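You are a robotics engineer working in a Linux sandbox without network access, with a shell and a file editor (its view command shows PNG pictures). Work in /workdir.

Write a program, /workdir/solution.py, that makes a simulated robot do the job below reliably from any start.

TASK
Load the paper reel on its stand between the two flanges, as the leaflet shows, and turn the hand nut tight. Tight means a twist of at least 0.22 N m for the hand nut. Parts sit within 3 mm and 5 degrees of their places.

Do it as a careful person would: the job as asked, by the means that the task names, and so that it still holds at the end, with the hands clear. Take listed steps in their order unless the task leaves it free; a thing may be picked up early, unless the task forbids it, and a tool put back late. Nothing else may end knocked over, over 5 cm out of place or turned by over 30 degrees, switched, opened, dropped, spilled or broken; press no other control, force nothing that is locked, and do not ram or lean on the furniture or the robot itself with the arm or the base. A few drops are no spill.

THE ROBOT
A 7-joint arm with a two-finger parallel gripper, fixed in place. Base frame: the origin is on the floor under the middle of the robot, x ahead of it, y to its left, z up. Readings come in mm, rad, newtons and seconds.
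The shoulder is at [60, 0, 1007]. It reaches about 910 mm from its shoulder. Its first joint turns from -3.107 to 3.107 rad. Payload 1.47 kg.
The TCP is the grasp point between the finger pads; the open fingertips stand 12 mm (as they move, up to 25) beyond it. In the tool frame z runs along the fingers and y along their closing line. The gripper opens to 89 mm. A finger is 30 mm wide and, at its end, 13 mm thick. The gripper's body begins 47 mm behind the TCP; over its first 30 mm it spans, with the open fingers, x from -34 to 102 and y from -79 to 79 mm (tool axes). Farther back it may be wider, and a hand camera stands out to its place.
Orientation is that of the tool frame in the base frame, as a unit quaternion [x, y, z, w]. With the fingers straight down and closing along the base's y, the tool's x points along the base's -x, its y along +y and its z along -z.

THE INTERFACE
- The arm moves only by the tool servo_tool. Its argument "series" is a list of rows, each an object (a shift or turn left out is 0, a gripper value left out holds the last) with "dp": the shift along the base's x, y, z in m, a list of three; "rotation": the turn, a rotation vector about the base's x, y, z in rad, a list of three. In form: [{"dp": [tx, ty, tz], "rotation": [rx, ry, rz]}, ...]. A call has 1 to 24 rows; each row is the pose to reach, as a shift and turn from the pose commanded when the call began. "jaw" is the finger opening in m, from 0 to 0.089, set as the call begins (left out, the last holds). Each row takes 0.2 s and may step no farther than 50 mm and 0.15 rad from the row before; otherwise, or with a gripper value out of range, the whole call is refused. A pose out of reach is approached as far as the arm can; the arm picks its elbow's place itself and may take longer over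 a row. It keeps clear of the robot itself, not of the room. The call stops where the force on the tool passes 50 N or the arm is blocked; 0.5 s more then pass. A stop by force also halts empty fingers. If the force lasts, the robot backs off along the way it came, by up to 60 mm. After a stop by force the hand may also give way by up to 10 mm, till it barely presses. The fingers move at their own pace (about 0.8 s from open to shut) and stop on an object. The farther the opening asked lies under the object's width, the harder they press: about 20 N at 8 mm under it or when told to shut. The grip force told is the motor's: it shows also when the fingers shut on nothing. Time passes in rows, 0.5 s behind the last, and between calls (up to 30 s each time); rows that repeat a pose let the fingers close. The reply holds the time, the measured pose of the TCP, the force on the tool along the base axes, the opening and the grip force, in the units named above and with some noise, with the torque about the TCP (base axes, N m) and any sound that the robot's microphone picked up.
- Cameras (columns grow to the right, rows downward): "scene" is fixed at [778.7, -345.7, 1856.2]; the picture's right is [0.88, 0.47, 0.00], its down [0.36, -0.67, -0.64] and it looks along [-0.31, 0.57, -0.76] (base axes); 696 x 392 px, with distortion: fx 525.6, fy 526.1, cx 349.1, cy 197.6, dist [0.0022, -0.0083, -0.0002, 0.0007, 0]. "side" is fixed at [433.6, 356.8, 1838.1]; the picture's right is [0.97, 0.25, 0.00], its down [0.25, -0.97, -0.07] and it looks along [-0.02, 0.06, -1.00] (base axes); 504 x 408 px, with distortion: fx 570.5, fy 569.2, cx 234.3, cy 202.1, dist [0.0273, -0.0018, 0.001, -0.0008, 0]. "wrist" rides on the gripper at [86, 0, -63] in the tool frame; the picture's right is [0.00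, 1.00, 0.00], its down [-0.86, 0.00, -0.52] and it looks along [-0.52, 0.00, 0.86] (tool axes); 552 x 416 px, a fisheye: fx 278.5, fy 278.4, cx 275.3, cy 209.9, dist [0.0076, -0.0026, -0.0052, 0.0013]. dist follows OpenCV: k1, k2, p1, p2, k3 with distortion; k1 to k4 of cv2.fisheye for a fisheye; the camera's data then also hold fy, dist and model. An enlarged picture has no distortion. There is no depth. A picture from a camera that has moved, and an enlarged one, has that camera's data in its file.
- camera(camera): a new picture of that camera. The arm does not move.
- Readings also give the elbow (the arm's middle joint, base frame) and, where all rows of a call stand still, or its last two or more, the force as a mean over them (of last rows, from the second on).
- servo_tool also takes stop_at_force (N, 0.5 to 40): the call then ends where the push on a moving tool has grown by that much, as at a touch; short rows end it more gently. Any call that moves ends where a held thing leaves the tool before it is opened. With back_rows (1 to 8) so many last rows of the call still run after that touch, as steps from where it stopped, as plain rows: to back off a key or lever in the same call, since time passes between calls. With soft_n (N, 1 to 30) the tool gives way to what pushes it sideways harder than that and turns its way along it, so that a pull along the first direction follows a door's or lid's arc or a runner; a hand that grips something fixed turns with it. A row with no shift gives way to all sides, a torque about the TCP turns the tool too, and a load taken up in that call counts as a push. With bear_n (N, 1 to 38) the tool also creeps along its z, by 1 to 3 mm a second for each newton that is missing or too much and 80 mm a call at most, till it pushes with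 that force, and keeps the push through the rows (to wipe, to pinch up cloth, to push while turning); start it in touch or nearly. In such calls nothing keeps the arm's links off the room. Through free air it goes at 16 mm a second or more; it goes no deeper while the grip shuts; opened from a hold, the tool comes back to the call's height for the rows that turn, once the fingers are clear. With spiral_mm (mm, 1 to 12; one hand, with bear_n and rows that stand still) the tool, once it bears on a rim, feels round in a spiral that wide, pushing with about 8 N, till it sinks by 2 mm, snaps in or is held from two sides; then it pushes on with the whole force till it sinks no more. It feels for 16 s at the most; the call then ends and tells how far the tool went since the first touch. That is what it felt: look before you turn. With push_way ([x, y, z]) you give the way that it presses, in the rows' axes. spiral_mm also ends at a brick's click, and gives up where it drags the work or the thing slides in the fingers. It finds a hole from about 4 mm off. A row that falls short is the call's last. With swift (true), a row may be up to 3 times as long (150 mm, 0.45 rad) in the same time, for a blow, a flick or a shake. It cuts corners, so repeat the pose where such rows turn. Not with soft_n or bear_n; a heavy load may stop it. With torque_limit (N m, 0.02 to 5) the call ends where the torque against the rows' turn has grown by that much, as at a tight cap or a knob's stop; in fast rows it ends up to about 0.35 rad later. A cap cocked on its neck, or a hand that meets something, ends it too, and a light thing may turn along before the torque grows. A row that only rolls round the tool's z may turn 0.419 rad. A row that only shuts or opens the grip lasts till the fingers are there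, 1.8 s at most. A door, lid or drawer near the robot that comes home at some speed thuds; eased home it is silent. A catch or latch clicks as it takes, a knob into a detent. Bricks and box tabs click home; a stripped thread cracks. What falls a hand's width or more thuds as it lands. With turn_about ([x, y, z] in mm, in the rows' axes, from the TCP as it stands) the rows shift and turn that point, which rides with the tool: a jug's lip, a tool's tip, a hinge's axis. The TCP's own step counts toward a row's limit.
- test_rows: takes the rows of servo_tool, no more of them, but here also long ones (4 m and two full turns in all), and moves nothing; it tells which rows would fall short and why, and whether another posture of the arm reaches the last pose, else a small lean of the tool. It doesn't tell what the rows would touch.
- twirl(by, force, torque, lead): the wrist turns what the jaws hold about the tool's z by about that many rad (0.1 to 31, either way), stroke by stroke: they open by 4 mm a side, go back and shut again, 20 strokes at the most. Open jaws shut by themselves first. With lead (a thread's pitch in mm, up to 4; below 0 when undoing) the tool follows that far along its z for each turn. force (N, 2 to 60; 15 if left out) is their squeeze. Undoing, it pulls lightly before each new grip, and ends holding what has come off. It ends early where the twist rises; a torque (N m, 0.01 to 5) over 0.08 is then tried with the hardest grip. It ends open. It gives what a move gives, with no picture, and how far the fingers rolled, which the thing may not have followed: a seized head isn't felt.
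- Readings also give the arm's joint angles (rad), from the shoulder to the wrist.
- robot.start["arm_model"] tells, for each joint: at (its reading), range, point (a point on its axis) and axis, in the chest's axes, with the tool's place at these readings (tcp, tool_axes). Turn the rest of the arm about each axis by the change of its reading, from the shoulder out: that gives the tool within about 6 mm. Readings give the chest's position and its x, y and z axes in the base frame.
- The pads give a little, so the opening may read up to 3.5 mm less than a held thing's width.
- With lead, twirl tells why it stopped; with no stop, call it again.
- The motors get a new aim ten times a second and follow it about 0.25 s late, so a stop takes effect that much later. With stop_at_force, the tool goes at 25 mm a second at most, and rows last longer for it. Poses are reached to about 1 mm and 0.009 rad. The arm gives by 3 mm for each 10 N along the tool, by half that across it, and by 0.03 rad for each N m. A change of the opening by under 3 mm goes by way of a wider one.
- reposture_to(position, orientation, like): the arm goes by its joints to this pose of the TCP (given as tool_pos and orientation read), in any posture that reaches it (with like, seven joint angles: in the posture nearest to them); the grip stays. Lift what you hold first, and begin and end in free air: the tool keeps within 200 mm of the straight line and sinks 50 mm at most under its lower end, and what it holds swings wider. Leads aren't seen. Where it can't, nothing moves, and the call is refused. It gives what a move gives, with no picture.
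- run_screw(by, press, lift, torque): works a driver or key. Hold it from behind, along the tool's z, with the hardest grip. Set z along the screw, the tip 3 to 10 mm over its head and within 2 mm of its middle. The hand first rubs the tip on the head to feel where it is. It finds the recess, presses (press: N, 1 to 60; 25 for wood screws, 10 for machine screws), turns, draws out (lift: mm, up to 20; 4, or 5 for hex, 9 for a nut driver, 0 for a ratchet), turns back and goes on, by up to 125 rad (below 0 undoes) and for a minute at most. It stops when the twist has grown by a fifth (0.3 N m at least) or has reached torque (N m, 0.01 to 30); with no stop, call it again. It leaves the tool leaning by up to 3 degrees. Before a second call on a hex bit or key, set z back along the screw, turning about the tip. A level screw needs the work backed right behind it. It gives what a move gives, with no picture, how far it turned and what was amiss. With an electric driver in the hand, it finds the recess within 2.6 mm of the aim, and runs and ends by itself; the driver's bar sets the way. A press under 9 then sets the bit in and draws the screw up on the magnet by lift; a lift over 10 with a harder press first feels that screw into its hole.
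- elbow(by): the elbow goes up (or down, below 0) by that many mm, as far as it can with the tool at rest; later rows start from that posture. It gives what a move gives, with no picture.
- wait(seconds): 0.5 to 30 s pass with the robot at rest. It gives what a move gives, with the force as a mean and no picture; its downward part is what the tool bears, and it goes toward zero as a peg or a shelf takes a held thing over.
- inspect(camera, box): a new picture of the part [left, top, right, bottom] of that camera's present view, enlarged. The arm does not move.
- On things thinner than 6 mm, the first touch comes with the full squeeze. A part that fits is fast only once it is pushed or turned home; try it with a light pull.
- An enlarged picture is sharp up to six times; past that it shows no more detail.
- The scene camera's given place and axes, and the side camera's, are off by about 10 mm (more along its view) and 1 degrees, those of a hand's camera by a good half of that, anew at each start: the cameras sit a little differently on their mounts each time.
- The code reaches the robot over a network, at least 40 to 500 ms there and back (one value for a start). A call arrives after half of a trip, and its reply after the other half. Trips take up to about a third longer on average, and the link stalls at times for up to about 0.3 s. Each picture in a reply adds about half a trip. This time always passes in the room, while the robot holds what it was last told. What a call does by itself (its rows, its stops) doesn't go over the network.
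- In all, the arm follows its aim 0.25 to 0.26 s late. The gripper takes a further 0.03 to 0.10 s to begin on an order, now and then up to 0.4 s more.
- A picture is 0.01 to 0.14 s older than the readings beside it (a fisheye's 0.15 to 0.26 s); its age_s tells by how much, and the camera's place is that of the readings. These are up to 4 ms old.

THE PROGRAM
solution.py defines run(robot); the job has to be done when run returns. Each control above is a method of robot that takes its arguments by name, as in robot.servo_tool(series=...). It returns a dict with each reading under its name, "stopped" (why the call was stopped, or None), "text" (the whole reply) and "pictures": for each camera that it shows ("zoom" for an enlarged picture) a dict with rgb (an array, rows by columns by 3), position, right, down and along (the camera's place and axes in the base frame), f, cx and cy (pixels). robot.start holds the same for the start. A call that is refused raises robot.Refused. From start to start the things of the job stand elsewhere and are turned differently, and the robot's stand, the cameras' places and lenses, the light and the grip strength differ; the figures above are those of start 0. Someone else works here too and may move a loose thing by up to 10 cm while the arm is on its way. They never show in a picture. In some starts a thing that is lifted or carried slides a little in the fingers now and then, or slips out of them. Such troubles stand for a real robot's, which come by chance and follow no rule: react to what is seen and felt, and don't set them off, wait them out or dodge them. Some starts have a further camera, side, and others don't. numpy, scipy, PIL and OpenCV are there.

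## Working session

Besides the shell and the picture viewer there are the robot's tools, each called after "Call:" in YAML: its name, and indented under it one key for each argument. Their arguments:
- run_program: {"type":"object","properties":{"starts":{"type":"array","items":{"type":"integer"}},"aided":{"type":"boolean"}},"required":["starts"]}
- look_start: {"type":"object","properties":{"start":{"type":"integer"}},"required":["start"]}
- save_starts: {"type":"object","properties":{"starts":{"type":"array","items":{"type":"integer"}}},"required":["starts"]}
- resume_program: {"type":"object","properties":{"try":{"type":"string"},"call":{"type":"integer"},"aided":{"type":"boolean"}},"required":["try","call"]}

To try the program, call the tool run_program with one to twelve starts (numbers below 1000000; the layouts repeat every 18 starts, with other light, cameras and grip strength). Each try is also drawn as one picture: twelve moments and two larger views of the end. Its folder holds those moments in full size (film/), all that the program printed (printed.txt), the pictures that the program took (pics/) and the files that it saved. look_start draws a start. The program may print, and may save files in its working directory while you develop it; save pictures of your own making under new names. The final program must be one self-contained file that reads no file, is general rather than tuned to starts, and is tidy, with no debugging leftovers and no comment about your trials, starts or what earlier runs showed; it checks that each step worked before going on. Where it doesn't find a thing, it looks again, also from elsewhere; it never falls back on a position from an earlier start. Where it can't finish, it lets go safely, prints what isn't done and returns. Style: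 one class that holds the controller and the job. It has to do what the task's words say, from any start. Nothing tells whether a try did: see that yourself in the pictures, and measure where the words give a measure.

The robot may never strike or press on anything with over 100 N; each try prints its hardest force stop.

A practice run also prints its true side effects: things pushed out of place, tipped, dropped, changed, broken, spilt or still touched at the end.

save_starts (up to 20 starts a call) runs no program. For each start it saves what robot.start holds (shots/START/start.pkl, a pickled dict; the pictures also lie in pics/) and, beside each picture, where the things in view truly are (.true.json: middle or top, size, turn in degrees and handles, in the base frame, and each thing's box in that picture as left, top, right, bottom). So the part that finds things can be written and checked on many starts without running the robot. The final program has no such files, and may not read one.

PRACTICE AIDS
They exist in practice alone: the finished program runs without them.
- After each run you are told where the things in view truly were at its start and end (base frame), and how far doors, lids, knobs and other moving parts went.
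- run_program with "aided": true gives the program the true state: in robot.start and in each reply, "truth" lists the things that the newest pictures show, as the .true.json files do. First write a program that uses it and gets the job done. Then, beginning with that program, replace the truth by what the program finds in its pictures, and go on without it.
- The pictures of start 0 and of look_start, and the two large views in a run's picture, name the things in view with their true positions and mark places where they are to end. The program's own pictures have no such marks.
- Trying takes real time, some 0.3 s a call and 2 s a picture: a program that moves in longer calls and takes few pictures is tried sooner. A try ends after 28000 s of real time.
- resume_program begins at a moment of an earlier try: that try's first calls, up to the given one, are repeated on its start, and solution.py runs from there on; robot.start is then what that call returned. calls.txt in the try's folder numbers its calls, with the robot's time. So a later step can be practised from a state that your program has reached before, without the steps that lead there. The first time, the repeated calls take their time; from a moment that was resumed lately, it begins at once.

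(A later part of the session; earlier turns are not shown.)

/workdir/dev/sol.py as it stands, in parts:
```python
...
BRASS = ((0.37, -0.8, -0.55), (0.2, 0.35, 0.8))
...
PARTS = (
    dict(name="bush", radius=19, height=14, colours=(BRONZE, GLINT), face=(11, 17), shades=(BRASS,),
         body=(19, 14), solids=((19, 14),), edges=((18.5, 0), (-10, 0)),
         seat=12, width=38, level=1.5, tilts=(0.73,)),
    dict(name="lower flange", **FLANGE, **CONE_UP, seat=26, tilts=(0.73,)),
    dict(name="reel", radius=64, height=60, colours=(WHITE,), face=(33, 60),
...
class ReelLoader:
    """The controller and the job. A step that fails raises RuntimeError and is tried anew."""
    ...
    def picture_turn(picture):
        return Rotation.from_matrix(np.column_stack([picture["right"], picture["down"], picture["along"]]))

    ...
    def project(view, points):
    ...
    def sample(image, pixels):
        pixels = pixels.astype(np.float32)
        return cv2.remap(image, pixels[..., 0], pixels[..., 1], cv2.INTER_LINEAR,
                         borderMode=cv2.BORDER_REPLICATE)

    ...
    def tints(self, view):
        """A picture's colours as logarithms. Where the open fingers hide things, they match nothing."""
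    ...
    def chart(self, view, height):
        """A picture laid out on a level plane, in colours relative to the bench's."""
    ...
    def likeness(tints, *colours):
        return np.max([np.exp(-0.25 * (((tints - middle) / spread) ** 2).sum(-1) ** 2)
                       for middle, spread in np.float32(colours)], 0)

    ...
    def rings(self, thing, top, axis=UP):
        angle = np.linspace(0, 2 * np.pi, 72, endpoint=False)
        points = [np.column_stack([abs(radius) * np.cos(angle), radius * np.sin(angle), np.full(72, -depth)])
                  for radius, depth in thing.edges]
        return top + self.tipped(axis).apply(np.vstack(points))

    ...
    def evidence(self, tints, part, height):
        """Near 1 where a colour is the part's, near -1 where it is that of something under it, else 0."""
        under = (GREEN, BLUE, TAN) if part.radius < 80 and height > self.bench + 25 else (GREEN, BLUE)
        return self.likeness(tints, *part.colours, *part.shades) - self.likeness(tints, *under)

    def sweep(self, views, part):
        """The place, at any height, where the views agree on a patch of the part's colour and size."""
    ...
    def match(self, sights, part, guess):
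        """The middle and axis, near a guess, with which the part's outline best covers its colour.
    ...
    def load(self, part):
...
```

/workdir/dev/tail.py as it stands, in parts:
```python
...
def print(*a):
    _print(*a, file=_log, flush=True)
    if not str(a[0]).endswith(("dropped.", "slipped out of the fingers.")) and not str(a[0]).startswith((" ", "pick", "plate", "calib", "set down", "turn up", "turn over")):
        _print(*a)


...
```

View /workdir/runs/041_start434/film.png

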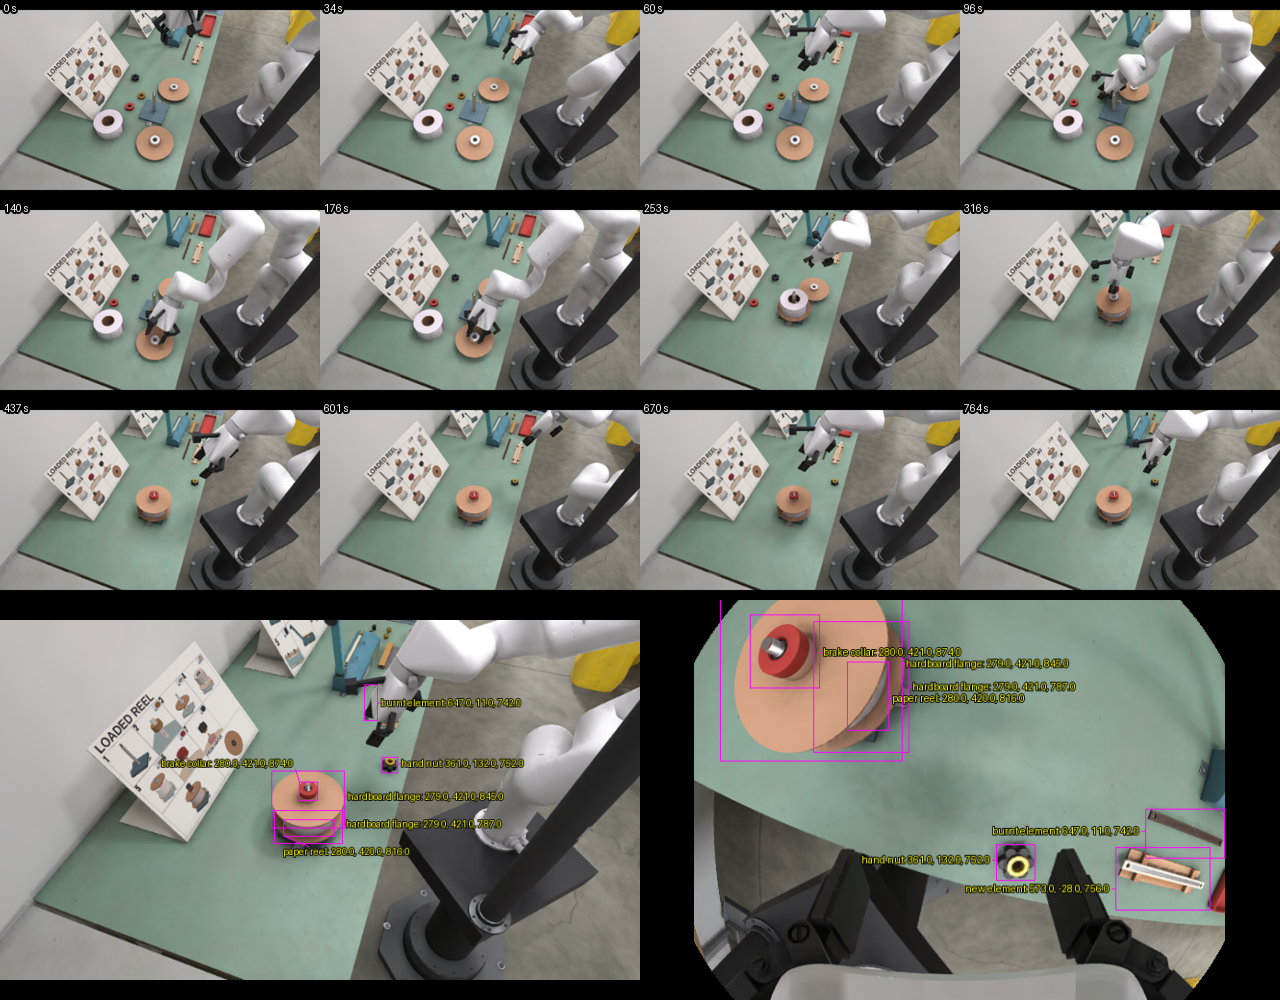

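```bash
cd /workdir && ls runs/041_start434 runs/041_start434/pics | head -400 | tr '\n' ' '; echo; cat runs/041_start434/printed.txt; sed -n 215,340p runs/041_start434/calls.txt | cut -c1-220; ls dev
```

```text
runs/041_start434: calls.txt film film.png pics printed.txt solution.py  runs/041_start434/pics: 000_scene.json 000_scene.png 000_side.json 000_side.png 000_wrist.json 000_wrist.png 005_scene.json 005_scene.png 007_wrist.json 007_wrist.png 009_wrist.json 009_wrist.png 010_zoom.json 010_zoom.png 011_zoom.json 011_zoom.png 014_wrist.json 014_wrist.png 015_zoom.json 015_zoom.png 019_wrist.json 019_wrist.png 020_zoom.json 020_zoom.png 024_wrist.json 024_wrist.png 025_zoom.json 025_zoom.png 030_wrist.json 030_wrist.png 031_zoom.json 031_zoom.png 036_wrist.json 036_wrist.png 037_zoom.json 037_zoom.png 039_wrist.json 039_wrist.png 040_zoom.json 040_zoom.png 043_wrist.json 043_wrist.png 045_zoom.json 045_zoom.png 047_zoom.json 047_zoom.png 049_wrist.json 049_wrist.png 050_zoom.json 050_zoom.png 051_zoom.json 051_zoom.png 053_zoom.json 053_zoom.png 054_zoom.json 054_zoom.png 055_zoom.json 055_zoom.png 056_zoom.json 056_zoom.png 057_zoom.json 057_zoom.png 058_zoom.json 058_zoom.png 059_zoom.json 059_zoom.png 061_wrist.json 061_wrist.png 066_zoom.json 066_zoom.png 069_zoom.json 069_zoom.png 076_zoom.json 076_zoom.png 085_wrist.json 085_wrist.png 086_zoom.json 086_zoom.png 091_zoom.json 091_zoom.png 094_zoom.json 094_zoom.png 102_zoom.json 102_zoom.png 105_zoom.json 105_zoom.png 115_zoom.json 115_zoom.png 117_zoom.json 117_zoom.png 120_wrist.json 120_wrist.png 124_zoom.json 124_zoom.png 127_zoom.json 127_zoom.png 157_zoom.json 157_zoom.png 159_zoom.json 159_zoom.png 169_zoom.json 169_zoom.png 172_zoom.json 172_zoom.png 174_wrist.json 174_wrist.png 178_zoom.json 178_zoom.png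 180_zoom.json 180_zoom.png 188_zoom.json 188_zoom.png 191_zoom.json 191_zoom.png 200_zoom.json 200_zoom.png 202_zoom.json 202_zoom.png 204_wrist.json 204_wrist.png 210_zoom.json 210_zoom.png 212_zoom.json 212_zoom.png 220_zoom.json 220_zoom.png 222_zoom.json 222_zoom.png 233_zoom.json 233_zoom.png 235_zoom.json 235_zoom.png 237_wrist.json 237_wrist.png 242_zoom.json 242_zoom.png 244_zoom.json 244_zoom.png 252_zoom.json 252_zoom.png 255_zoom.json 255_zoom.png 263_zoom.json 263_zoom.png 265_zoom.json 265_zoom.png 267_wrist.json 267_wrist.png 272_zoom.json 272_zoom.png 274_zoom.json 274_zoom.png 285_zoom.json 285_zoom.png 287_wrist.json 287_wrist.png 289_wrist.json 289_wrist.png 291_wrist.json 291_wrist.png 293_wrist.json 293_wrist.png 296_wrist.json 296_wrist.png 298_wrist.json 298_wrist.png 299_zoom.json 299_zoom.png 301_wrist.json 301_wrist.png 302_zoom.json 302_zoom.png 304_wrist.json 304_wrist.png 305_zoom.json 305_zoom.png 307_wrist.json 307_wrist.png 308_zoom.json 308_zoom.png 310_wrist.json 310_wrist.png 311_zoom.json 311_zoom.png 314_zoom.json 314_zoom.png 316_wrist.json 316_wrist.png 317_zoom.json 317_zoom.png 318_zoom.json 318_zoom.png 319_zoom.json 319_zoom.png 321_wrist.json 321_wrist.png 322_zoom.json 322_zoom.png 323_zoom.json 323_zoom.png 324_zoom.json 324_zoom.png 326_wrist.json 326_wrist.png 327_zoom.json 327_zoom.png 329_wrist.json 329_wrist.png 331_wrist.json 331_wrist.png 332_zoom.json 332_zoom.png 333_zoom.json 333_zoom.png 334_zoom.json 334_zoom.png 338_zoom.json 338_zoom.png 341_wrist.json 341_wrist.png 343_wrist.json 343_wrist.png 345_wrist.json 345_wrist.png 347_wrist.json 347_wrist.png 349_wrist.json 349_wrist.png 351_wrist.json 351_wrist.png 352_zoom.json 352_zoom.png 354_wrist.json 354_wrist.png 355_zoom.json 355_zoom.png 358_wrist.json 358_wrist.png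 359_zoom.json 359_zoom.png 361_wrist.json 361_wrist.png 362_zoom.json 362_zoom.png 364_wrist.json 364_wrist.png 365_zoom.json 365_zoom.png 367_zoom.json 367_zoom.png 369_wrist.json 369_wrist.png 370_zoom.json 370_zoom.png 371_zoom.json 371_zoom.png 373_wrist.json 373_wrist.png 374_zoom.json 374_zoom.png 375_zoom.json 375_zoom.png 380_zoom.json 380_zoom.png 388_wrist.json 388_wrist.png 389_zoom.json 389_zoom.png 390_zoom.json 390_zoom.png 392_wrist.json 392_wrist.png 393_zoom.json 393_zoom.png 394_zoom.json 394_zoom.png 399_zoom.json 399_zoom.png 407_zoom.json 407_zoom.png 409_wrist.json 409_wrist.png 411_wrist.json 411_wrist.png 413_wrist.json 413_wrist.png 416_wrist.json 416_wrist.png 418_wrist.json 418_wrist.png 420_wrist.json 420_wrist.png 421_zoom.json 421_zoom.png 423_wrist.json 423_wrist.png 424_zoom.json 424_zoom.png 426_wrist.json 426_wrist.png 427_zoom.json 427_zoom.png 429_wrist.json 429_wrist.png 430_zoom.json 430_zoom.png 432_wrist.json 432_wrist.png 433_zoom.json 433_zoom.png 435_zoom.json 435_zoom.png 437_wrist.json 437_wrist.png 438_zoom.json 438_zoom.png 440_zoom.json 440_zoom.png 441_zoom.json 441_zoom.png 443_wrist.json 443_wrist.png 444_zoom.json 444_zoom.png 445_zoom.json 445_zoom.png 449_zoom.json 449_zoom.png 458_zoom.json 458_zoom.png 461_wrist.json 461_wrist.png 463_wrist.json 463_wrist.png 465_wrist.json 465_wrist.png 467_wrist.json 467_wrist.png 469_wrist.json 469_wrist.png 471_wrist.json 471_wrist.png 472_zoom.json 472_zoom.png 474_wrist.json 474_wrist.png 475_zoom.json 475_zoom.png 477_wrist.json 477_wrist.png 478_zoom.json 478_zoom.png 480_wrist.json 480_wrist.png 481_zoom.json 481_zoom.png 483_wrist.json 483_wrist.png 484_zoom.json 484_zoom.png 487_zoom.json 487_zoom.png 489_wrist.json 489_wrist.png 490_zoom.json 490_zoom.png 491_zoom.json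 491_zoom.png 493_wrist.json 493_wrist.png 494_zoom.json 494_zoom.png 495_zoom.json 495_zoom.png 500_zoom.json 500_zoom.png 510_zoom.json 510_zoom.png 512_wrist.json 512_wrist.png 514_wrist.json 514_wrist.png 516_wrist.json 516_wrist.png 518_wrist.json 518_wrist.png 520_wrist.json 520_wrist.png 522_wrist.json 522_wrist.png 523_zoom.json 
Mishap: the brake collar is no longer where it was seen.
Mishap: the hand nut slipped out of the fingers.
Mishap: not found flat on the bench: hand nut.
Mishap: the hand nut is no longer where it was seen.
Mishap: the hand nut is no longer where it was seen.
Mishap: the hand nut is no longer where it was seen.
Mishap: the hand nut is no longer where it was seen.
Mishap: the hand nut is no longer where it was seen.
Mishap: the hand nut is no longer where it was seen.
Not done: hand nut.
215 308.8 s servo_tool
216 310.4 s servo_tool
217 312.8 s servo_tool
218 312.9 s inspect
219 316.1 s servo_tool
220 316.2 s inspect
221 317.4 s servo_tool
222 320.2 s servo_tool
223 322.1 s servo_tool
224 324.1 s servo_tool
225 325.1 s servo_tool
226 326.9 s servo_tool
227 328.5 s servo_tool
228 328.6 s inspect
229 330.7 s servo_tool
230 330.8 s inspect
231 332.8 s servo_tool
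232 332.9 s camera
233 334.2 s servo_tool
234 337.2 s servo_tool
235 338.8 s servo_tool
236 338.9 s inspect
237 341.7 s servo_tool
238 341.8 s inspect
239 342.9 s servo_tool
240 344.9 s servo_tool
241 347.1 s servo_tool
242 348.7 s servo_tool
243 350.3 s servo_tool
244 353.7 s servo_tool
245 355.9 s servo_tool
246 357.7 s servo_tool
247 360.7 s servo_tool
248 360.8 s inspect
249 362.6 s servo_tool
250 362.7 s camera
251 364.7 s servo_tool
252 364.8 s camera
253 367.4 s servo_tool
254 367.5 s camera
255 370.4 s servo_tool
256 370.5 s camera
257 372.7 s servo_tool
258 372.8 s camera
259 379.1 s servo_tool
260 379.2 s camera
261 379.4 s inspect
262 381.2 s servo_tool
263 381.3 s camera
264 381.5 s inspect
265 384.4 s servo_tool
266 384.5 s camera
267 384.6 s inspect
268 387.5 s servo_tool
269 387.6 s camera
270 387.8 s inspect
271 390.0 s servo_tool
272 390.1 s camera
273 390.3 s inspect
274 393.6 s servo_tool
275 393.7 s inspect
276 396.5 s servo_tool
277 396.6 s camera
278 396.8 s inspect
279 397.0 s inspect
280 397.2 s inspect
281 399.1 s servo_tool
282 399.2 s camera
283 399.5 s inspect
284 399.7 s inspect
285 399.9 s inspect
286 402.6 s servo_tool
287 402.7 s camera
288 402.9 s inspect
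289 405.8 s servo_tool
290 405.9 s camera
291 408.2 s servo_tool
292 408.3 s camera
293 408.5 s inspect
294 408.7 s inspect
295 408.9 s inspect
296 410.5 s servo_tool
297 411.9 s servo_tool
298 413.6 s servo_tool
299 413.7 s inspect
300 415.5 s servo_tool
301 415.6 s camera
302 417.4 s servo_tool
303 417.5 s camera
304 420.2 s servo_tool
305 420.3 s camera
306 423.1 s servo_tool
307 423.2 s camera
308 425.5 s servo_tool
309 425.6 s camera
310 432.1 s servo_tool
311 432.2 s camera
312 432.4 s inspect
313 434.3 s servo_tool
314 434.4 s camera
315 434.6 s inspect
316 437.4 s servo_tool
317 437.5 s camera
318 437.7 s inspect
319 440.6 s servo_tool
320 440.7 s camera
321 441.0 s inspect
322 443.3 s servo_tool
323 443.4 s camera
324 443.6 s inspect
325 447.0 s servo_tool
326 447.1 s inspect
327 449.8 s servo_tool
328 449.9 s camera
329 450.1 s inspect
330 450.3 s inspect
331 452.3 s servo_tool
332 452.4 s camera
333 452.6 s inspect
334 452.9 s inspect
335 454.2 s servo_tool
336 459.0 s servo_tool
337 460.6 s servo_tool
338 460.7 s inspect
339 462.5 s servo_tool
340 464.5 s servo_tool
__pycache__
base.py
c1.py
c2.py
drops.py
ed.py
evloc.py
final.py
final_039.py
flip.py
geo.py
inject.py
mk.py
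mont.py
off.py
per.py
sm.py
sol.py
sol_v1.py
sol_v2.py
sol_v3.py
st.py
t1.py
t2.py
t3.py
t4.py
t5.py
t6.py
t7.py
tail.py
```

```bash
cd /workdir && cat dev/mont.py; echo ----; cat dev/mk.py; echo ----; cat dev/final.py; echo ----; cat dev/tail.py; echo ----; cat dev/off.py; echo ----; cat dev/evloc.py; echo; diff <(grep -v "# DEBUG" dev/sol.py) solution.py | head; grep -c DEBUG dev/sol.py
```

```text
import cv2,numpy as np,sys,os
def mont(files,out,cols=2,w=None):
    ims=[cv2.imread(f) for f in files]
    if w: ims=[cv2.resize(i,(w,int(i.shape[0]*w/i.shape[1])),interpolation=cv2.INTER_AREA if w<i.shape[1] else cv2.INTER_CUBIC) for i in ims]
    H=max(i.shape[0] for i in ims);W=max(i.shape[1] for i in ims)
    rows=(len(ims)+cols-1)//cols
    M=np.zeros((rows*H,cols*W,3),np.uint8)
    for k,(i,f) in enumerate(zip(ims,files)):
        i=i.copy(); cv2.putText(i,os.path.basename(f)[:-4],(3,14),0,0.5,(0,0,255),1)
        M[k//cols*H:k//cols*H+i.shape[0],k%cols*W:k%cols*W+i.shape[1]]=i
    cv2.imwrite(out,M)
if __name__=='__main__':
    mont(sys.argv[4:],sys.argv[1],int(sys.argv[2]),int(sys.argv[3]) or None)
----
import sys, glob
src = open('/workdir/dev/sol.py').read()
resume = None; code = "self.run()"
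if len(sys.argv) > 1 and sys.argv[1] != '-':
    resume = glob.glob('/workdir/runs/' + sys.argv[1])[0]
if len(sys.argv) > 2:
    code = sys.argv[2]
    if code.endswith('.py'): code = open(code).read()
open('/workdir/solution.py', 'w').write(src + f"\nRESUME = {resume!r}\nCODE = {code!r}\n" + open('/workdir/dev/tail.py').read())
print(resume)
----
import re
src = open('/workdir/dev/sol.py').read()
src = re.sub(r'            value = (np.mean\(\[self.fit\(view, Record\(\*\*shape\).*)\n.*# DEBUG\n            return value\n', r'            return \1\n', src)
src = "".join(l for l in src.splitlines(True) if '# DEBUG' not in l)
compile(src, 'solution', 'exec')
open('/workdir/solution.py', 'w').write(src)
print(len(src.splitlines()), 'lines')
----


# ---------------------------------------------------------------- development harness
import pickle as _pickle, copy as _copy


class _Spy:
    def __init__(s, robot, n):
        s.robot, s.n, s.start, s.Refused = robot, n, robot.start, robot.Refused
        s.trace = []

    def __getattr__(s, name):
        f = getattr(s.robot, name)

        def g(**kw):
            s.n += 1
            r = f(**kw)
            if name not in ("camera", "inspect", "test_rows"):
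                s.trace.append(f"{s.n} {name} t={r['t']} p={r['tool_pos']} F={r['force']} w={r['gripper_width']} g={r['gripper_force']} "
                               f"q={r['joint angles']} {r.get('heard') or ''} {r['stopped'] or ''} "
                               + " ".join(f"{k}={v}" for k, v in kw.items() if k != 'series'))
                if r.get("heard"):
                    print("      heard", r["heard"], "call", s.n)
            return r
        return g


class _Dev(ReelLoader):
    fits = []

    def snap(self, tag):
        state = {k: v for k, v in self.__dict__.items() if k not in ("robot",)}
        _pickle.dump(state, open(f"state_{self.robot.n:03d}_{tag.replace(' ', '_')}.pkl", "wb"))
        print(f"  [{self.robot.n}] {tag} t={self.reading['t']} q={self.reading['joint angles']}")

    def fit(self, view, thing, guess, *a, **k):
        found = super().fit(view, thing, guess, *a, **k)
        v = _copy.copy(view)
        v.rgb = cv2.imencode(".png", view.rgb)[1]
        self.fits.append((self.robot.n, v, _copy.copy(thing), guess, a, k, found, self.place, self.turn, self.held is not None))
        return found


for _name in ("load", "thread", "tighten", "pick", "is_seated", "recover"):
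    def _wrap(name):
        def method(self, *a, **k):
            self.snap(name + "_" + (getattr(a[0], "name", "") if a else ""))
            return getattr(ReelLoader, name)(self, *a, **k)
        return method
    if hasattr(ReelLoader, _name):
        setattr(_Dev, _name, _wrap(_name))


_log = open("log.txt", "w")
_print = print


def print(*a):
    _print(*a, file=_log, flush=True)
    if not str(a[0]).endswith(("dropped.", "slipped out of the fingers.")) and not str(a[0]).startswith((" ", "pick", "plate", "calib", "set down", "turn up", "turn over")):
        _print(*a)


def run(robot):
    if RESUME:
        self = _Dev.__new__(_Dev)
        self.__dict__.update(_pickle.load(open(RESUME, "rb")))
        for part, spec in zip(self.parts, PARTS):
            part.__dict__.update({**DEFAULTS, **vars(part), **spec})
        self.robot = _Spy(robot, int(RESUME.split("state_")[1][:3]))
        self.reading = robot.start
    else:
        self = _Dev(_Spy(robot, 0))
    try:
        exec(CODE, globals(), dict(self=self))
    finally:
        _pickle.dump(self.fits, open("fits.pkl", "wb"))
        open("trace.txt", "w").write("\n".join(self.robot.trace) + "\n")
----
import pickle, glob, sys, copy, importlib, numpy as np, cv2
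sys.path.insert(0,'/workdir/dev')
import sol
from types import SimpleNamespace as Record
np.set_printoptions(suppress=True, precision=2, linewidth=200)
def fits(run):
    out=[]
    for n,v,thing,guess,a,k,found,place,turn,held in pickle.load(open(glob.glob(f'/workdir/runs/{run}/fits.pkl')[0],'rb')):
        v.rgb=cv2.imdecode(v.rgb,1)
        out.append(Record(n=n,view=v,thing=thing,guess=guess,a=a,k=k,found=found,place=place,turn=turn,held=held,name=getattr(thing,'name','rim' if thing.radius>50 else 'tip')))
    return out
S=sol.ReelLoader.__new__(sol.ReelLoader)
def draw(f, found=None, thing=None, scale=1):
    found=found or f.found; thing=thing or f.thing
    im=np.ascontiguousarray(f.view.rgb[:,:,::-1]); 
    im=cv2.resize(im,None,fx=scale,fy=scale,interpolation=cv2.INTER_CUBIC)
    for p in S.project(f.view,S.rings(thing,found.top,found.axis))[::2]:
        cv2.circle(im,tuple(np.rint(((p+.5)*scale-.5)*16).astype(int).tolist()),12,(255,0,255),-1,cv2.LINE_AA,4)
    cv2.putText(im,f"{f.n} {f.name} {found.share:.2f}",(5,18),0,0.6,(255,255,255),2)
    return im
def sheet(ims,out,cols=3,w=500):
    cells=[]
    for im in ims:
        s=min(w/im.shape[1],w*0.8/im.shape[0]); r=cv2.resize(im,None,fx=s,fy=s,interpolation=cv2.INTER_AREA)
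        c=np.zeros((int(w*0.8)+1,w+1,3),np.uint8); c[:r.shape[0],:r.shape[1]]=r; cells.append(c)
    while len(cells)%cols: cells.append(np.zeros_like(cells[0]))
    cv2.imwrite(out,np.vstack([np.hstack(cells[i:i+cols]) for i in range(0,len(cells),cols)]))
----
import sys,time,builtins; sys.path.insert(0,'/workdir/dev')
from drops import *
import sol
from multiprocessing import Pool
D=load(); mode=sys.argv[1]
def one(i):
    d=D[i]; s=d.s; p=d.part; log=[]
    sol.print=lambda *a: log.append(a)
    if mode=='sweep':
        g=s.sweep(d.wide,p); return f"{d.run:12}{p.name:13} tilt {d.tilt} sweep {max(log[0][1]):.2f} err {(g-d.c).round(0)}"
    g=d.c+np.random.default_rng(i).normal(0,1,3)*[3,3,8]
    for w in d.wide: s.chart(w,s.bench)
    try: m,a=s.match([(z,s.tints(z)-w.bench) for w,z in zip(d.wide[-len(d.zoom):],d.zoom)],p,g)
    except RuntimeError as e: m,a=log[-1][1:3]
    off={'hand nut':4,'lower flange':-3,'upper flange':3}.get(p.name,0)
    tilt=np.degrees(np.arccos(a[2])); want=d.tilt if p.name=='hand nut' else min(d.tilt,180-d.tilt)
    return f"{d.run:12}{p.name:13} err {(m-off*a-d.c).round(1)} tilt {tilt:.0f}/{want} q {log[-1][3]} {log[-1][4] if p.name=='hand nut' else ''}"
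cv2.setNumThreads(1)
sel=[i for i,d in enumerate(D) if len(sys.argv)<3 or any(k in d.part.name for k in sys.argv[2:])]
with Pool(2) as P: print('\n'.join(sorted(P.map(one,sel),key=lambda l:l[12:25])))

665,666c665
<             value = np.mean([self.fit(view, Record(**shape), top, 5, 4, axis).share for view in views])
<             return value
---
>             return np.mean([self.fit(view, Record(**shape), top, 5, 4, axis).share for view in views])
22
```

```bash
cd /workdir && python3 - <<'E'
import cv2, numpy as np, glob
d='runs/041_start434/pics/'
fs=[f for f in sorted(glob.glob(d+'*.png')) if 274<=int(f.split('/')[-1][:3])<=338]
tiles=[]
for f in fs:
    im=cv2.imread(f); s=min(250/im.shape[1],190/im.shape[0]); im=cv2.resize(im,None,fx=s,fy=s,interpolation=cv2.INTER_AREA)
    t=np.zeros((190,250,3),np.uint8); t[:im.shape[0],:im.shape[1]]=im
    cv2.putText(t,f.split('/')[-1][:-4],(3,14),0,0.5,(0,255,255),1); tiles.append(t)
while len(tiles)%6: tiles.append(np.zeros((190,250,3),np.uint8))
cv2.imwrite('/tmp/m434.png',np.vstack([np.hstack(tiles[i:i+6]) for i in range(0,len(tiles),6)]))
E
```

```text
(no output)
```

View /tmp/m434.png

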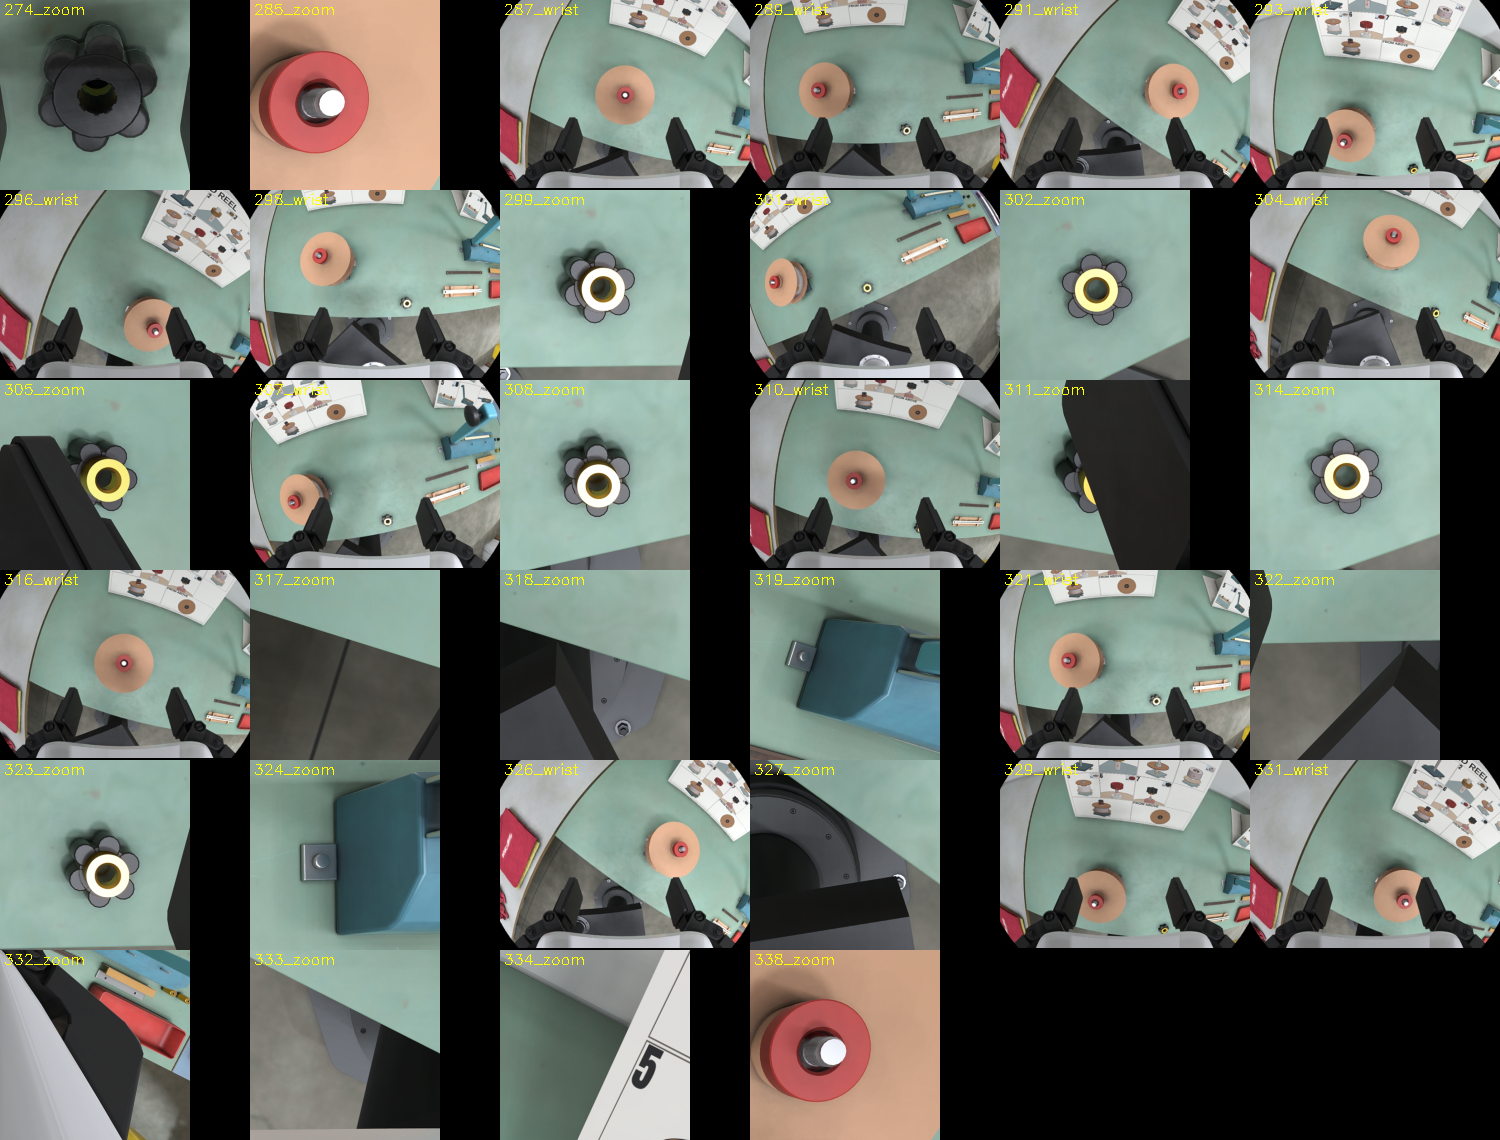

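```bash
cd /workdir && cp solution.py dev/final_041.py && cp dev/sol.py dev/sol_v4.py && grep -n "# DEBUG" dev/sol.py | cut -c1-230; echo ----; cat dev/drops.py; echo ----; cat dev/inject.py; echo ----; cat dev/flip.py; echo ----; cat dev/ed.py; echo; cat dev/st.py; ls runs | sed 's/_start.*//' | uniq -c | tail -20; nproc
```

```text
230:            print("   reposture", joints, self.reading["joint angles"], self.reading["stopped"])  # DEBUG
436:        print("   measure", getattr(thing, "name", ""), (found.top - guess).round(2), found.axis[:2].round(3), round(found.share, 2))  # DEBUG
498:        print("calib", len(sights), best.x[:3].round(2), np.degrees(best.x[3:6]).round(2), low.round(1), high.round(1), best.fun.std().round(2), np.abs(best.fun).max().round(2))  # DEBUG
542:        cv2.imwrite("map.png", np.dstack([np.clip(self.clutter, 0, 255), np.clip(self.room * 4, 0, 255), green * 120]).astype(np.uint8)[::-1])  # DEBUG
543:        print("plate", np.degrees(np.arctan2(*self.plate_axes[::-1, 0])).round(1), self.spindle.round(1), round(self.bench, 1))  # DEBUG
616:        print("   sweep", [round(float(f[0]), 2) for f in finds])  # DEBUG
651:        print("   match", middles[0].round(1), axes[0].round(2), round(score.max(), 2), "")  # DEBUG
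673:            print("   side", shape["cone_up"], round(value, 2))  # DEBUG
854:            print("pick", part.name, part.top.round(1), "tilt", grip.tilt, "twist", round(grip.twist, 1), "side", grip.side)  # DEBUG
902:        print("   grip", self.opening, self.reading["gripper_force"], (self.place - place).round(1), self.reading["force"])  # DEBUG
907:            print("   lifted", self.opening, self.reading["force"])  # DEBUG
926:            print("   cone", round(angle, 2), self.opening, (self.place - place).round(1))  # DEBUG
962:        print("   released", self.reading["force"])  # DEBUG
971:                print("set down", part.name, top.round(0))  # DEBUG
1013:        print("turn up", part.name, middle.round(0), axis.round(2), "twist", round(grip.twist, 1), "tilt", grip.tilt, "goal", round(grip.goal, 2), grip.level)  # DEBUG
1020:        print("   grip", self.opening, (self.place - place).round(1))  # DEBUG
1044:        print("turn over", place.round(0), round(self.twist(place, turn), 1), round(cost, 1))  # DEBUG
1115:            print("   thread", part.name, round(self.place[2] - height, 1), self.reading["force"], self.opening, (self.held_top() - seat).round(1))  # DEBUG
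1139:        print("   seat", part.name, (top - seat).round(2))  # DEBUG
1154:            print("   twirl", self.reading["tool_pos"], self.reading["text"].split("1.0]]")[-1].replace("\n", "; "))  # DEBUG
1179:        print("   twists", np.round(twists[4:], 2).tolist(), narrowest, self.opening, self.reading["joint angles"][6])  # DEBUG
1226:                print("      ", self.place, self.reading["force"], self.opening, self.reading["stopped"])  # DEBUG
----
import sys,glob,json; sys.path.insert(0,'/workdir/dev')
from off import *
from sol import *
def state(run):
    f=sorted(glob.glob(f'{run}/state_*'))[0]
    s=ReelLoader.__new__(ReelLoader); s.__dict__.update(pickle.load(open(f,'rb')))
    for part,spec in zip(s.parts,PARTS): part.__dict__.update(spec); part.__dict__.setdefault('lean',np.zeros(2))
    return s
def load(pattern='runs/026_*'):
    out=[]
    for r in sorted(glob.glob(pattern)):
        for d in pickle.load(open(r+'/drops.pkl','rb')):
            s=state(r)
            for pair in d['far']:
                for v in pair:
                    if v: v.rgb=cv2.imdecode(v.rgb,1); v.on_hand=True
            out.append(Record(run=r[5:],s=s,part=[p for p in s.parts if p.name==d['name']][0],c=np.array(d['truth']['centre']),tilt=d['truth']['tilt'],wide=[w for w,z in d['far']],zoom=[z for w,z in d['far'] if z]))
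    return out
----
dice = np.random.default_rng(int(abs(self.place[0] * 10 + self.robot.start["force"][0] * 1000 + self.robot.start["force"][1] * 100)))
count = {}
def move(self, place, turn=None, pace=30.0, again=True, dice=dice, count=count):
    far = np.linalg.norm(place - self.place)
    if self.held and far > 45 and count.get(self.held.part.name, 0) < 2 and dice.random() < 0.22:
        part = self.held.part
        count[part.name] = count.get(part.name, 0) + 1
        s = dice.uniform(0.3, 1.0)
        spin = np.zeros(3) if turn is None else (turn * self.turn.inv()).as_rotvec()
        ReelLoader.move(self, self.place + s * (place - self.place), Rotation.from_rotvec(s * spin) * self.turn, pace)
        print("   INJECT", part.name, self.held_top().round(0), (self.held_top() - self.spindle).round(0))
        self.held = None
        self.jaw(self.opening + 14, rows=6)
        part.astray = True
        raise RuntimeError(f"{part.name} dropped")
    return ReelLoader.move(self, place, turn, pace, again)
_Dev.move = move
self.run()
----
self.attempt(self.explore)
part = self.lower if int(self.spindle[0] * 10) % 2 else self.upper
print("flipping", part.name)
def flip(part=part, self=self):
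    self.survey()
    self.turn_over(part)
for _ in range(3):
    try:
        flip()
        break
    except RuntimeError as e:
        print("flip failed", e)
        self.recover()
        if "slipped" in str(e): break
part.astray = True
self.snap("flipped")
self.attempt(self.rescue, part)
print("rescued", part.top, part.cone_up)
----
P='/workdir/dev/sol.py'
s=open(P).read()
def rep(a,b):
    global s
    assert s.count(a)==1,(s.count(a),a)
    s=s.replace(a,b)
def between(a,b,new):
    global s
    assert s.count(a)==1,(s.count(a),a)
    i=s.index(a); j=s.index(b,i+len(a))
    s=s[:i]+new+s[j:]
def save():
    compile(s,'sol','exec'); open(P,'w').write(s)

import sys,glob,re
for d in sorted(glob.glob(f'/workdir/runs/{sys.argv[1]}_*'),key=lambda d:int(d.split('start')[1])):
    L=open(d+'/log.txt').read().splitlines()
    n=int(d.split('start')[1])
    tw=[l.split('twists')[1] for l in L if 'twists' in l]
    cal=[l.split()[-2:] for l in L if l.startswith('calib')]
    print(n,f'L{n%18}',cal,'heard',[l.split()[1] for l in L if 'heard' in l],tw[-1][-70:] if tw else '',len(tw))
     12 022
     10 023
      8 024
     10 025
     12 026
     12 027
      1 028
     11 029
      8 030
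      8 031
      4 032
      4 033
      8 034
      2 035
      8 036
      8 037
      8 038
     12 039
     12 040
     12 041
2
```

```bash
cd /workdir && python3 dev/mk.py && tail -c 300 solution.py
```

```text
None
t("state_")[1][:3]))
        self.reading = robot.start
    else:
        self = _Dev(_Spy(robot, 0))
    try:
        exec(CODE, globals(), dict(self=self))
    finally:
        _pickle.dump(self.fits, open("fits.pkl", "wb"))
        open("trace.txt", "w").write("\n".join(self.robot.trace) + "\n")
```

Call:
run_program:
  starts: [434]
  aided: false

```text
start 434: the program ran to its end; ended at 565 s after 282 calls; force stops 0; side effects: none; picture: runs/042_start434/film.png
truly, at the start (base frame, mm): bronze bush middle [398.0, 439.0, 747.0], turned 24.0 degrees; hardboard flange middle [122.0, 491.0, 761.0], turned -84.0 degrees; paper reel middle [289.0, 644.0, 770.0], turned -45.0 degrees; hardboard flange middle [358.0, 268.0, 761.0], turned -33.0 degrees; brake collar middle [359.0, 520.0, 748.0], turned 16.0 degrees; hand nut middle [533.0, 419.0, 752.0], turned 33.0 degrees
truly, at the end (base frame, mm): bronze bush middle [279.0, 421.0, 759.0], turned 36.0 degrees; hardboard flange middle [280.0, 421.0, 787.0], turned -103.0 degrees; paper reel middle [280.0, 420.0, 816.0], turned -54.0 degrees; hardboard flange middle [280.0, 421.0, 845.0], turned -34.0 degrees; brake collar middle [279.0, 421.0, 874.0], turned 20.0 degrees; hand nut middle [279.0, 421.0, 894.0], turned 30.0 degrees; leaflet middle [572.0, 626.0, 873.0], turned -45.0 degrees
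The hand nut holds a twist of 0.48 N m.
The reel is loaded and the hand nut is tight.
```

```bash
cd /workdir && python3 dev/final.py && cmp solution.py dev/final_041.py && echo restored; ls runs/042_start434 | tr '\n' ' '; tail -90 runs/042_start434/log.txt | cut -c1-220
```

```text
1224 lines
restored
calls.txt film film.png fits.pkl log.txt map.png pics printed.txt solution.py state_049_load_bush.pkl state_051_pick_brake_collar.pkl state_071_pick_bush.pkl state_082_thread_bush.pkl state_092_is_seated_bush.pkl state_097_load_lower_flange.pkl state_099_pick_lower_flange.pkl state_130_thread_lower_flange.pkl state_141_is_seated_lower_flange.pkl state_145_load_reel.pkl state_147_pick_reel.pkl state_158_thread_reel.pkl state_170_is_seated_reel.pkl state_174_load_upper_flange.pkl state_178_pick_upper_flange.pkl state_189_thread_upper_flange.pkl state_199_is_seated_upper_flange.pkl state_203_load_brake_collar.pkl state_205_pick_brake_collar.pkl state_216_thread_brake_collar.pkl state_232_is_seated_brake_collar.pkl state_236_load_hand_nut.pkl state_238_pick_hand_nut.pkl state_249_thread_hand_nut.pkl state_259_tighten_.pkl state_278_is_seated_hand_nut.pkl trace.txt    cone -0.06 49.1 [-0.6 -0.2  0.3]
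   cone 0.06 49.8 [0.1 1.2 0.3]
   cone 0.17 50.3 [-1.1  0.2  0.2]
   cone -0.06 49.4 [-0.3 -0.8  0.5]
   grip 49.4 27.7 [-0.6 -0.6  0.5] [-1.0, 0.5, 3.1]
   lifted 49.4 [0.2, 0.1, -2.7]
  [130] thread_lower flange t=186.2 q=[0.74, 0.283, 0.841, 2.405, -1.696, 0.663, 2.222]
   measure lower flange [1.69 1.19 0.22] [-0.001 -0.   ] 0.88
   measure lower flange [-0.04 -0.02 -0.11] [-0.001 -0.001] 0.85
   thread lower flange 6.2 [0.1, -1.4, 0.2] 49.4 [0.4 1.  3.2]
   released [-0.3, 1.2, 0.5]
  [141] is_seated_lower flange t=207.6 q=[0.538, -0.297, 0.63, 2.557, -0.859, 0.367, 1.45]
   measure lower flange [0.01 0.16 0.28] [0. 0.] 0.85
   measure lower flange [-0.32  0.51 -0.13] [-0.  0.] 0.84
   seat lower flange [-0.09  0.3   0.7 ]
  [145] load_reel t=212.5 q=[1.11, -0.389, -0.255, 2.529, -0.024, 0.649, -0.218]
  [147] pick_reel t=214.5 q=[1.126, -0.539, -0.03, 2.421, -0.028, 0.723, 0.023]
pick reel [289.1 643.6 799.9] tilt 0.35 twist -0.0 side 42.5
   measure reel [-0.31  0.35  0.  ] [-0.  0.] 0.85
   measure reel [-0.24 -0.2   0.  ] [-0.  0.] 0.85
   grip 45.0 27.2 [ 1.5 -0.3  0.7] [-0.6, 0.6, 0.2]
   lifted 45.0 [-0.5, 0.7, -5.6]
  [158] thread_reel t=231.8 q=[1.164, 0.649, -0.003, 1.648, 0.047, 0.494, -0.105]
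   measure reel [2.89 0.23 0.35] [ 0.002 -0.005] 0.77
   measure reel [-0.04 -0.02 -0.05] [ 0.004 -0.005] 0.77
   thread reel 0.2 [-0.5, -0.5, -4.2] 45.0 [ 2.7 -2.8 13.3]
   released [-0.4, -4.1, -1.5]
  [170] is_seated_reel t=252.7 q=[1.058, -0.176, -0.073, 2.409, 0.042, 0.56, -0.14]
   measure reel [ 1.07 -0.16  0.04] [-0.  0.] 0.97
   measure reel [ 1.04 -0.28 -0.46] [-0.  0.] 0.94
   seat reel [ 1.15 -0.27 -0.24]
  [174] load_upper flange t=256.8 q=[1.051, -0.37, -0.199, 2.524, 0.014, 0.641, -0.25]
   measure upper flange [ 2.78 -9.57  0.  ] [-0.  0.] 0.88
   measure  [-0.06  0.23  0.77] [0. 0.] 0.82
  [178] pick_upper flange t=259.0 q=[1.072, -0.543, 0.016, 2.419, 0.014, 0.724, -0.005]
pick upper flange [357.8 267.6 781.9] tilt 0.5 twist 0.8 side 0
   measure upper flange [-0.12  0.27  0.  ] [-0.  0.] 0.91
   measure upper flange [-0.33  0.43  0.  ] [-0.  0.] 0.94
   grip 39.5 27.9 [-0.4  0.3  0.8] [-0.9, 0.6, -0.5]
   lifted 39.5 [-1.3, 0.5, -1.5]
  [189] thread_upper flange t=275.4 q=[1.876, -0.319, -1.288, 2.733, 0.464, 0.234, -1.415]
   measure upper flange [-0.45 -0.17 -0.02] [-0.002 -0.002] 0.86
   measure upper flange [-0.01 -0.05 -0.01] [-0.007  0.001] 0.83
   thread upper flange 3.0 [-0.7, -0.4, 0.0] 39.5 [ 0.5  0.2 -0. ]
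   released [0.2, -0.1, -0.5]
  [199] is_seated_upper flange t=293.1 q=[1.415, -0.227, -0.367, 2.499, 0.321, 0.422, -0.716]
   measure upper flange [ 0.64  0.24 -0.12] [0. 0.] 0.92
   measure upper flange [ 0.49  0.19 -0.22] [-0.  0.] 0.93
   seat upper flange [ 0.58  0.2  -0.04]
  [203] load_brake collar t=297.1 q=[1.108, -0.398, -0.25, 2.51, -0.026, 0.677, -0.209]
  [205] pick_brake collar t=299.1 q=[1.154, -0.548, -0.051, 2.424, -0.052, 0.73, 0.037]
pick brake collar [391.  535.2 755.9] tilt 0.0 twist -0.0 side 0
   measure brake collar [ 0.92 -0.44 -0.  ] [-0. -0.] 0.94
   measure brake collar [-0.14 -0.06 -0.01] [-0. -0.] 0.77
   grip 41.1 27.7 [-0.6  0.9  1.6] [0.0, 0.3, 0.6]
   lifted 41.1 [0.2, -0.1, 1.1]
  [216] thread_brake collar t=316.0 q=[1.089, 0.738, -0.096, 1.485, 0.082, 0.925, -0.047]
   measure brake collar [-0.92  0.13 -0.31] [-0. -0.] 0.9
   measure brake collar [0.03 0.09 0.12] [0. 0.] 0.88
   thread brake collar 15.4 [-0.7, -0.1, -0.5] 41.1 [ 0.5  2.1 12.4]
   measure brake collar [0.55 1.03 0.97] [0. 0.] 0.74
   thread brake collar 3.9 [0.6, 0.1, 0.1] 41.1 [-0.2  0.5  0.9]
   released [-0.3, -0.1, 0.1]
  [232] is_seated_brake collar t=339.4 q=[1.101, 0.035, -0.005, 2.058, -0.002, 1.045, 0.01]
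   measure brake collar [ 0.03 -0.44 -1.47] [ 0. -0.] 0.91
   measure brake collar [-0.7   0.18 -1.23] [-0.  0.] 0.86
   seat brake collar [-0.38 -0.1  -0.3 ]
  [236] load_hand nut t=343.4 q=[1.079, -0.408, -0.22, 2.473, -0.012, 0.728, -0.222]
  [238] pick_hand nut t=345.5 q=[1.131, -0.56, -0.03, 2.436, -0.04, 0.728, 0.037]
pick hand nut [533.9 418.6 763.9] tilt 0.35 twist -0.0 side 0
   measure hand nut [-0.49  0.47 -0.  ] [-0. -0.] 0.53
   measure hand nut [-0.04 -0.06  0.  ] [-0.  0.] 0.51
   grip 42.5 28.0 [-0.  -0.  -1.4] [-0.1, 0.4, 0.4]
   lifted 42.5 [-0.4, -0.2, -0.5]
  [249] thread_hand nut t=363.2 q=[0.864, 0.567, -0.136, 1.911, 0.215, 0.321, -0.157]
   measure hand nut [-0.52 -0.22 -1.47] [-0.  0.] 0.9
   measure hand nut [0.06 0.13 0.29] [-0.  0.] 0.8
   thread hand nut 3.0 [-0.7, 0.0, 0.2] 42.4 [-0.4 -0.4  9.5]
   released [-0.1, -0.8, 0.7]
  [259] tighten_ t=379.2 q=[1.114, -0.202, -0.023, 2.4, -0.009, 0.592, 0.012]
   twirl [278.9, 420.8, 919.1] ; fingers rolled: 18.326; strokes: 7
   twirl [279.7, 422.1, 914.4] ; fingers rolled: 15.708; strokes: 6
   twirl [279.3, 421.0, 913.3] ; fingers rolled: 4.067; strokes: 4; stopped: the twist at the wrist rose to the torque asked for
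   twists [0.37, 0.49, 0.5, 0.57] 40.6 40.6 -0.435
The hand nut holds a twist of 0.48 N m.
  [278] is_seated_hand nut t=559.9 q=[0.538, 0.042, 0.562, 2.037, -0.026, 1.077, -0.447]
   measure hand nut [ 1.08 -0.39 -2.47] [-0.  0.] 0.78
   measure hand nut [-0.94  0.43 -3.15] [-0.  0.] 0.74
   seat hand nut [ 0.2  -0.05 -0.4 ]
The reel is loaded and the hand nut is tight.
```

```bash
cd /workdir && cat runs/041_start434/pics/299_zoom.json | head -c 700; echo; cat > dev/replay.py <<'E'
import sys, json, glob, pickle; sys.path.insert(0, '/workdir/dev')
from off import *
import sol
from sol import *
def state(path):
    s = ReelLoader.__new__(ReelLoader); s.__dict__.update(pickle.load(open(path, 'rb')))
    for part, spec in zip(s.parts, PARTS): part.__dict__.update(spec)
    return s
def picture(run, n):
    f = glob.glob(f'/workdir/runs/{run}/pics/{n:03d}_*.json')[0]
    p = json.load(open(f)); p['rgb'] = cv2.imread(f[:-5] + '.png')[:, :, ::-1].copy()
    return p
def view(s, run, n):
    p = picture(run, n)
    turn = s.picture_turn(p) * s.lens_turn.inv()
    return s.view(p, np.array(p['position']) - turn.apply(s.told))
def told(s, start_pos, start_quat):
    s.told = Rotation.from_quat(start_quat).inv().apply(np.array(s.lens['position']) - start_pos)
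E
python3 - <<'E'
import sys; sys.path.insert(0,'/workdir/dev')
from replay import *
s=state(glob.glob('runs/042_start434/state_236*')[0])
print(s.lens['position'], s.mount, s.lens_turn.apply(s.mount[:3]))
print(open('runs/042_start434/trace.txt').readline())
E
```

```text
{"position": [328.4, 260.3, 1181.0], "right": [0.7011, -0.7131, 0.0002], "down": [-0.7131, -0.7011, -0.0028], "along": [0.0021, 0.0018, -1.0], "f": 2059.2, "cx": -245.0, "cy": -22.8, "age_s": 0.171}
[ 163.1  345.9 1238.6] [   0.08  -40.08 -109.86   -0.      0.      0.  ] [ 91.16   0.03 -73.25]
1 servo_tool t=3.2 p=[249.0, 345.9, 1175.1] F=[0.1, 0.4, 0.6] w=88.7 g=0.0 q=[0.935, -0.222, 0.112, 1.67, 0.024, 1.691, -1.061]   
```

Call:
save_starts:
  starts: [434]

```text
shots/434: start.pkl, pics/000_scene.true.json, pics/000_wrist.true.json, pics/000_side.true.json
```

```bash
cd /workdir && cat > dev/r434.py <<'E'
import sys; sys.path.insert(0,'/workdir/dev')
from replay import *
s=state(glob.glob('/workdir/runs/042_start434/state_236*')[0])
st=pickle.load(open('/workdir/shots/434/start.pkl','rb'))
told(s,np.array(st['tool_pos']),st['orientation'])
R='041_start434'
def sights(pairs):
    out=[]
    for w,z in pairs:
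        w,z=view(s,R,w),view(s,R,z); s.chart(w,s.bench); out.append((z,s.tints(z)-w.bench))
    return out
if __name__=='__main__':
    g=s.sweep([view(s,R,n) for n in (287,289,291,293,296)],s.nut); print(g)
    for pairs in ([(298,299),(301,302),(304,305),(307,308),(310,311)],[(351,352),(354,355),(358,359),(361,362),(364,365)]):
        S_=sights(pairs)
        print(s.match(S_,s.nut,g))
        ims=[]
        for z,t in S_:
            top=np.array([361,132,764.])
            ring=s.project(z,s.rings(Record(edges=((9.5,0),)),top))
            print(np.median(s.sample(t,ring[None])[0],0), np.median(s.sample(z.rgb,ring[None])[0],0))
            ims+= [np.vstack([cv2.resize(x,(300,300)) for x in (z.rgb[:,:,::-1],cv2.cvtColor(np.uint8(255*s.likeness(t,BRASS)),8),cv2.cvtColor(np.uint8(127+127*s.evidence(t,s.nut,750)),8))])]
    cv2.imwrite('/tmp/e.png',np.hstack(ims))
E
python3 dev/r434.py
```

```text
   sweep [0.24, 0.21, 0.12, 0.15, 0.16, 0.14, 0.0, 0.0, 0.04, 0.04, 0.0, -0.0, -0.0]
[361.   133.2  749.89]
   match [362.4 131.4 749.7] [0. 0. 1.] 1.06 
(array([362.36, 131.45, 749.72]), array([0., 0., 1.]))
[0.18 0.08 0.45] [255. 255. 254.]
[ 0.18 -0.25  0.4 ] [255. 255. 181.]
[99.18 99.08 93.91] [250.  244.5 142. ]
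[0.18 0.06 0.49] [255. 255. 249.]
[99.18 99.08 94.  ] [38.  36.5 35. ]
   match [362.  131.8 750.4] [0. 0. 1.] 1.07 
(array([361.98, 131.81, 750.43]), array([0., 0., 1.]))
[0.18 0.06 0.47] [255. 255. 250.]
[ 0.18 -0.28  0.34] [254.  255.  175.5]
[99.18 99.08 93.89] [253. 248. 142.]
[0.18 0.02 0.5 ] [254. 255. 239.]
[99.18 99.08 93.91] [41. 39. 37.]
```

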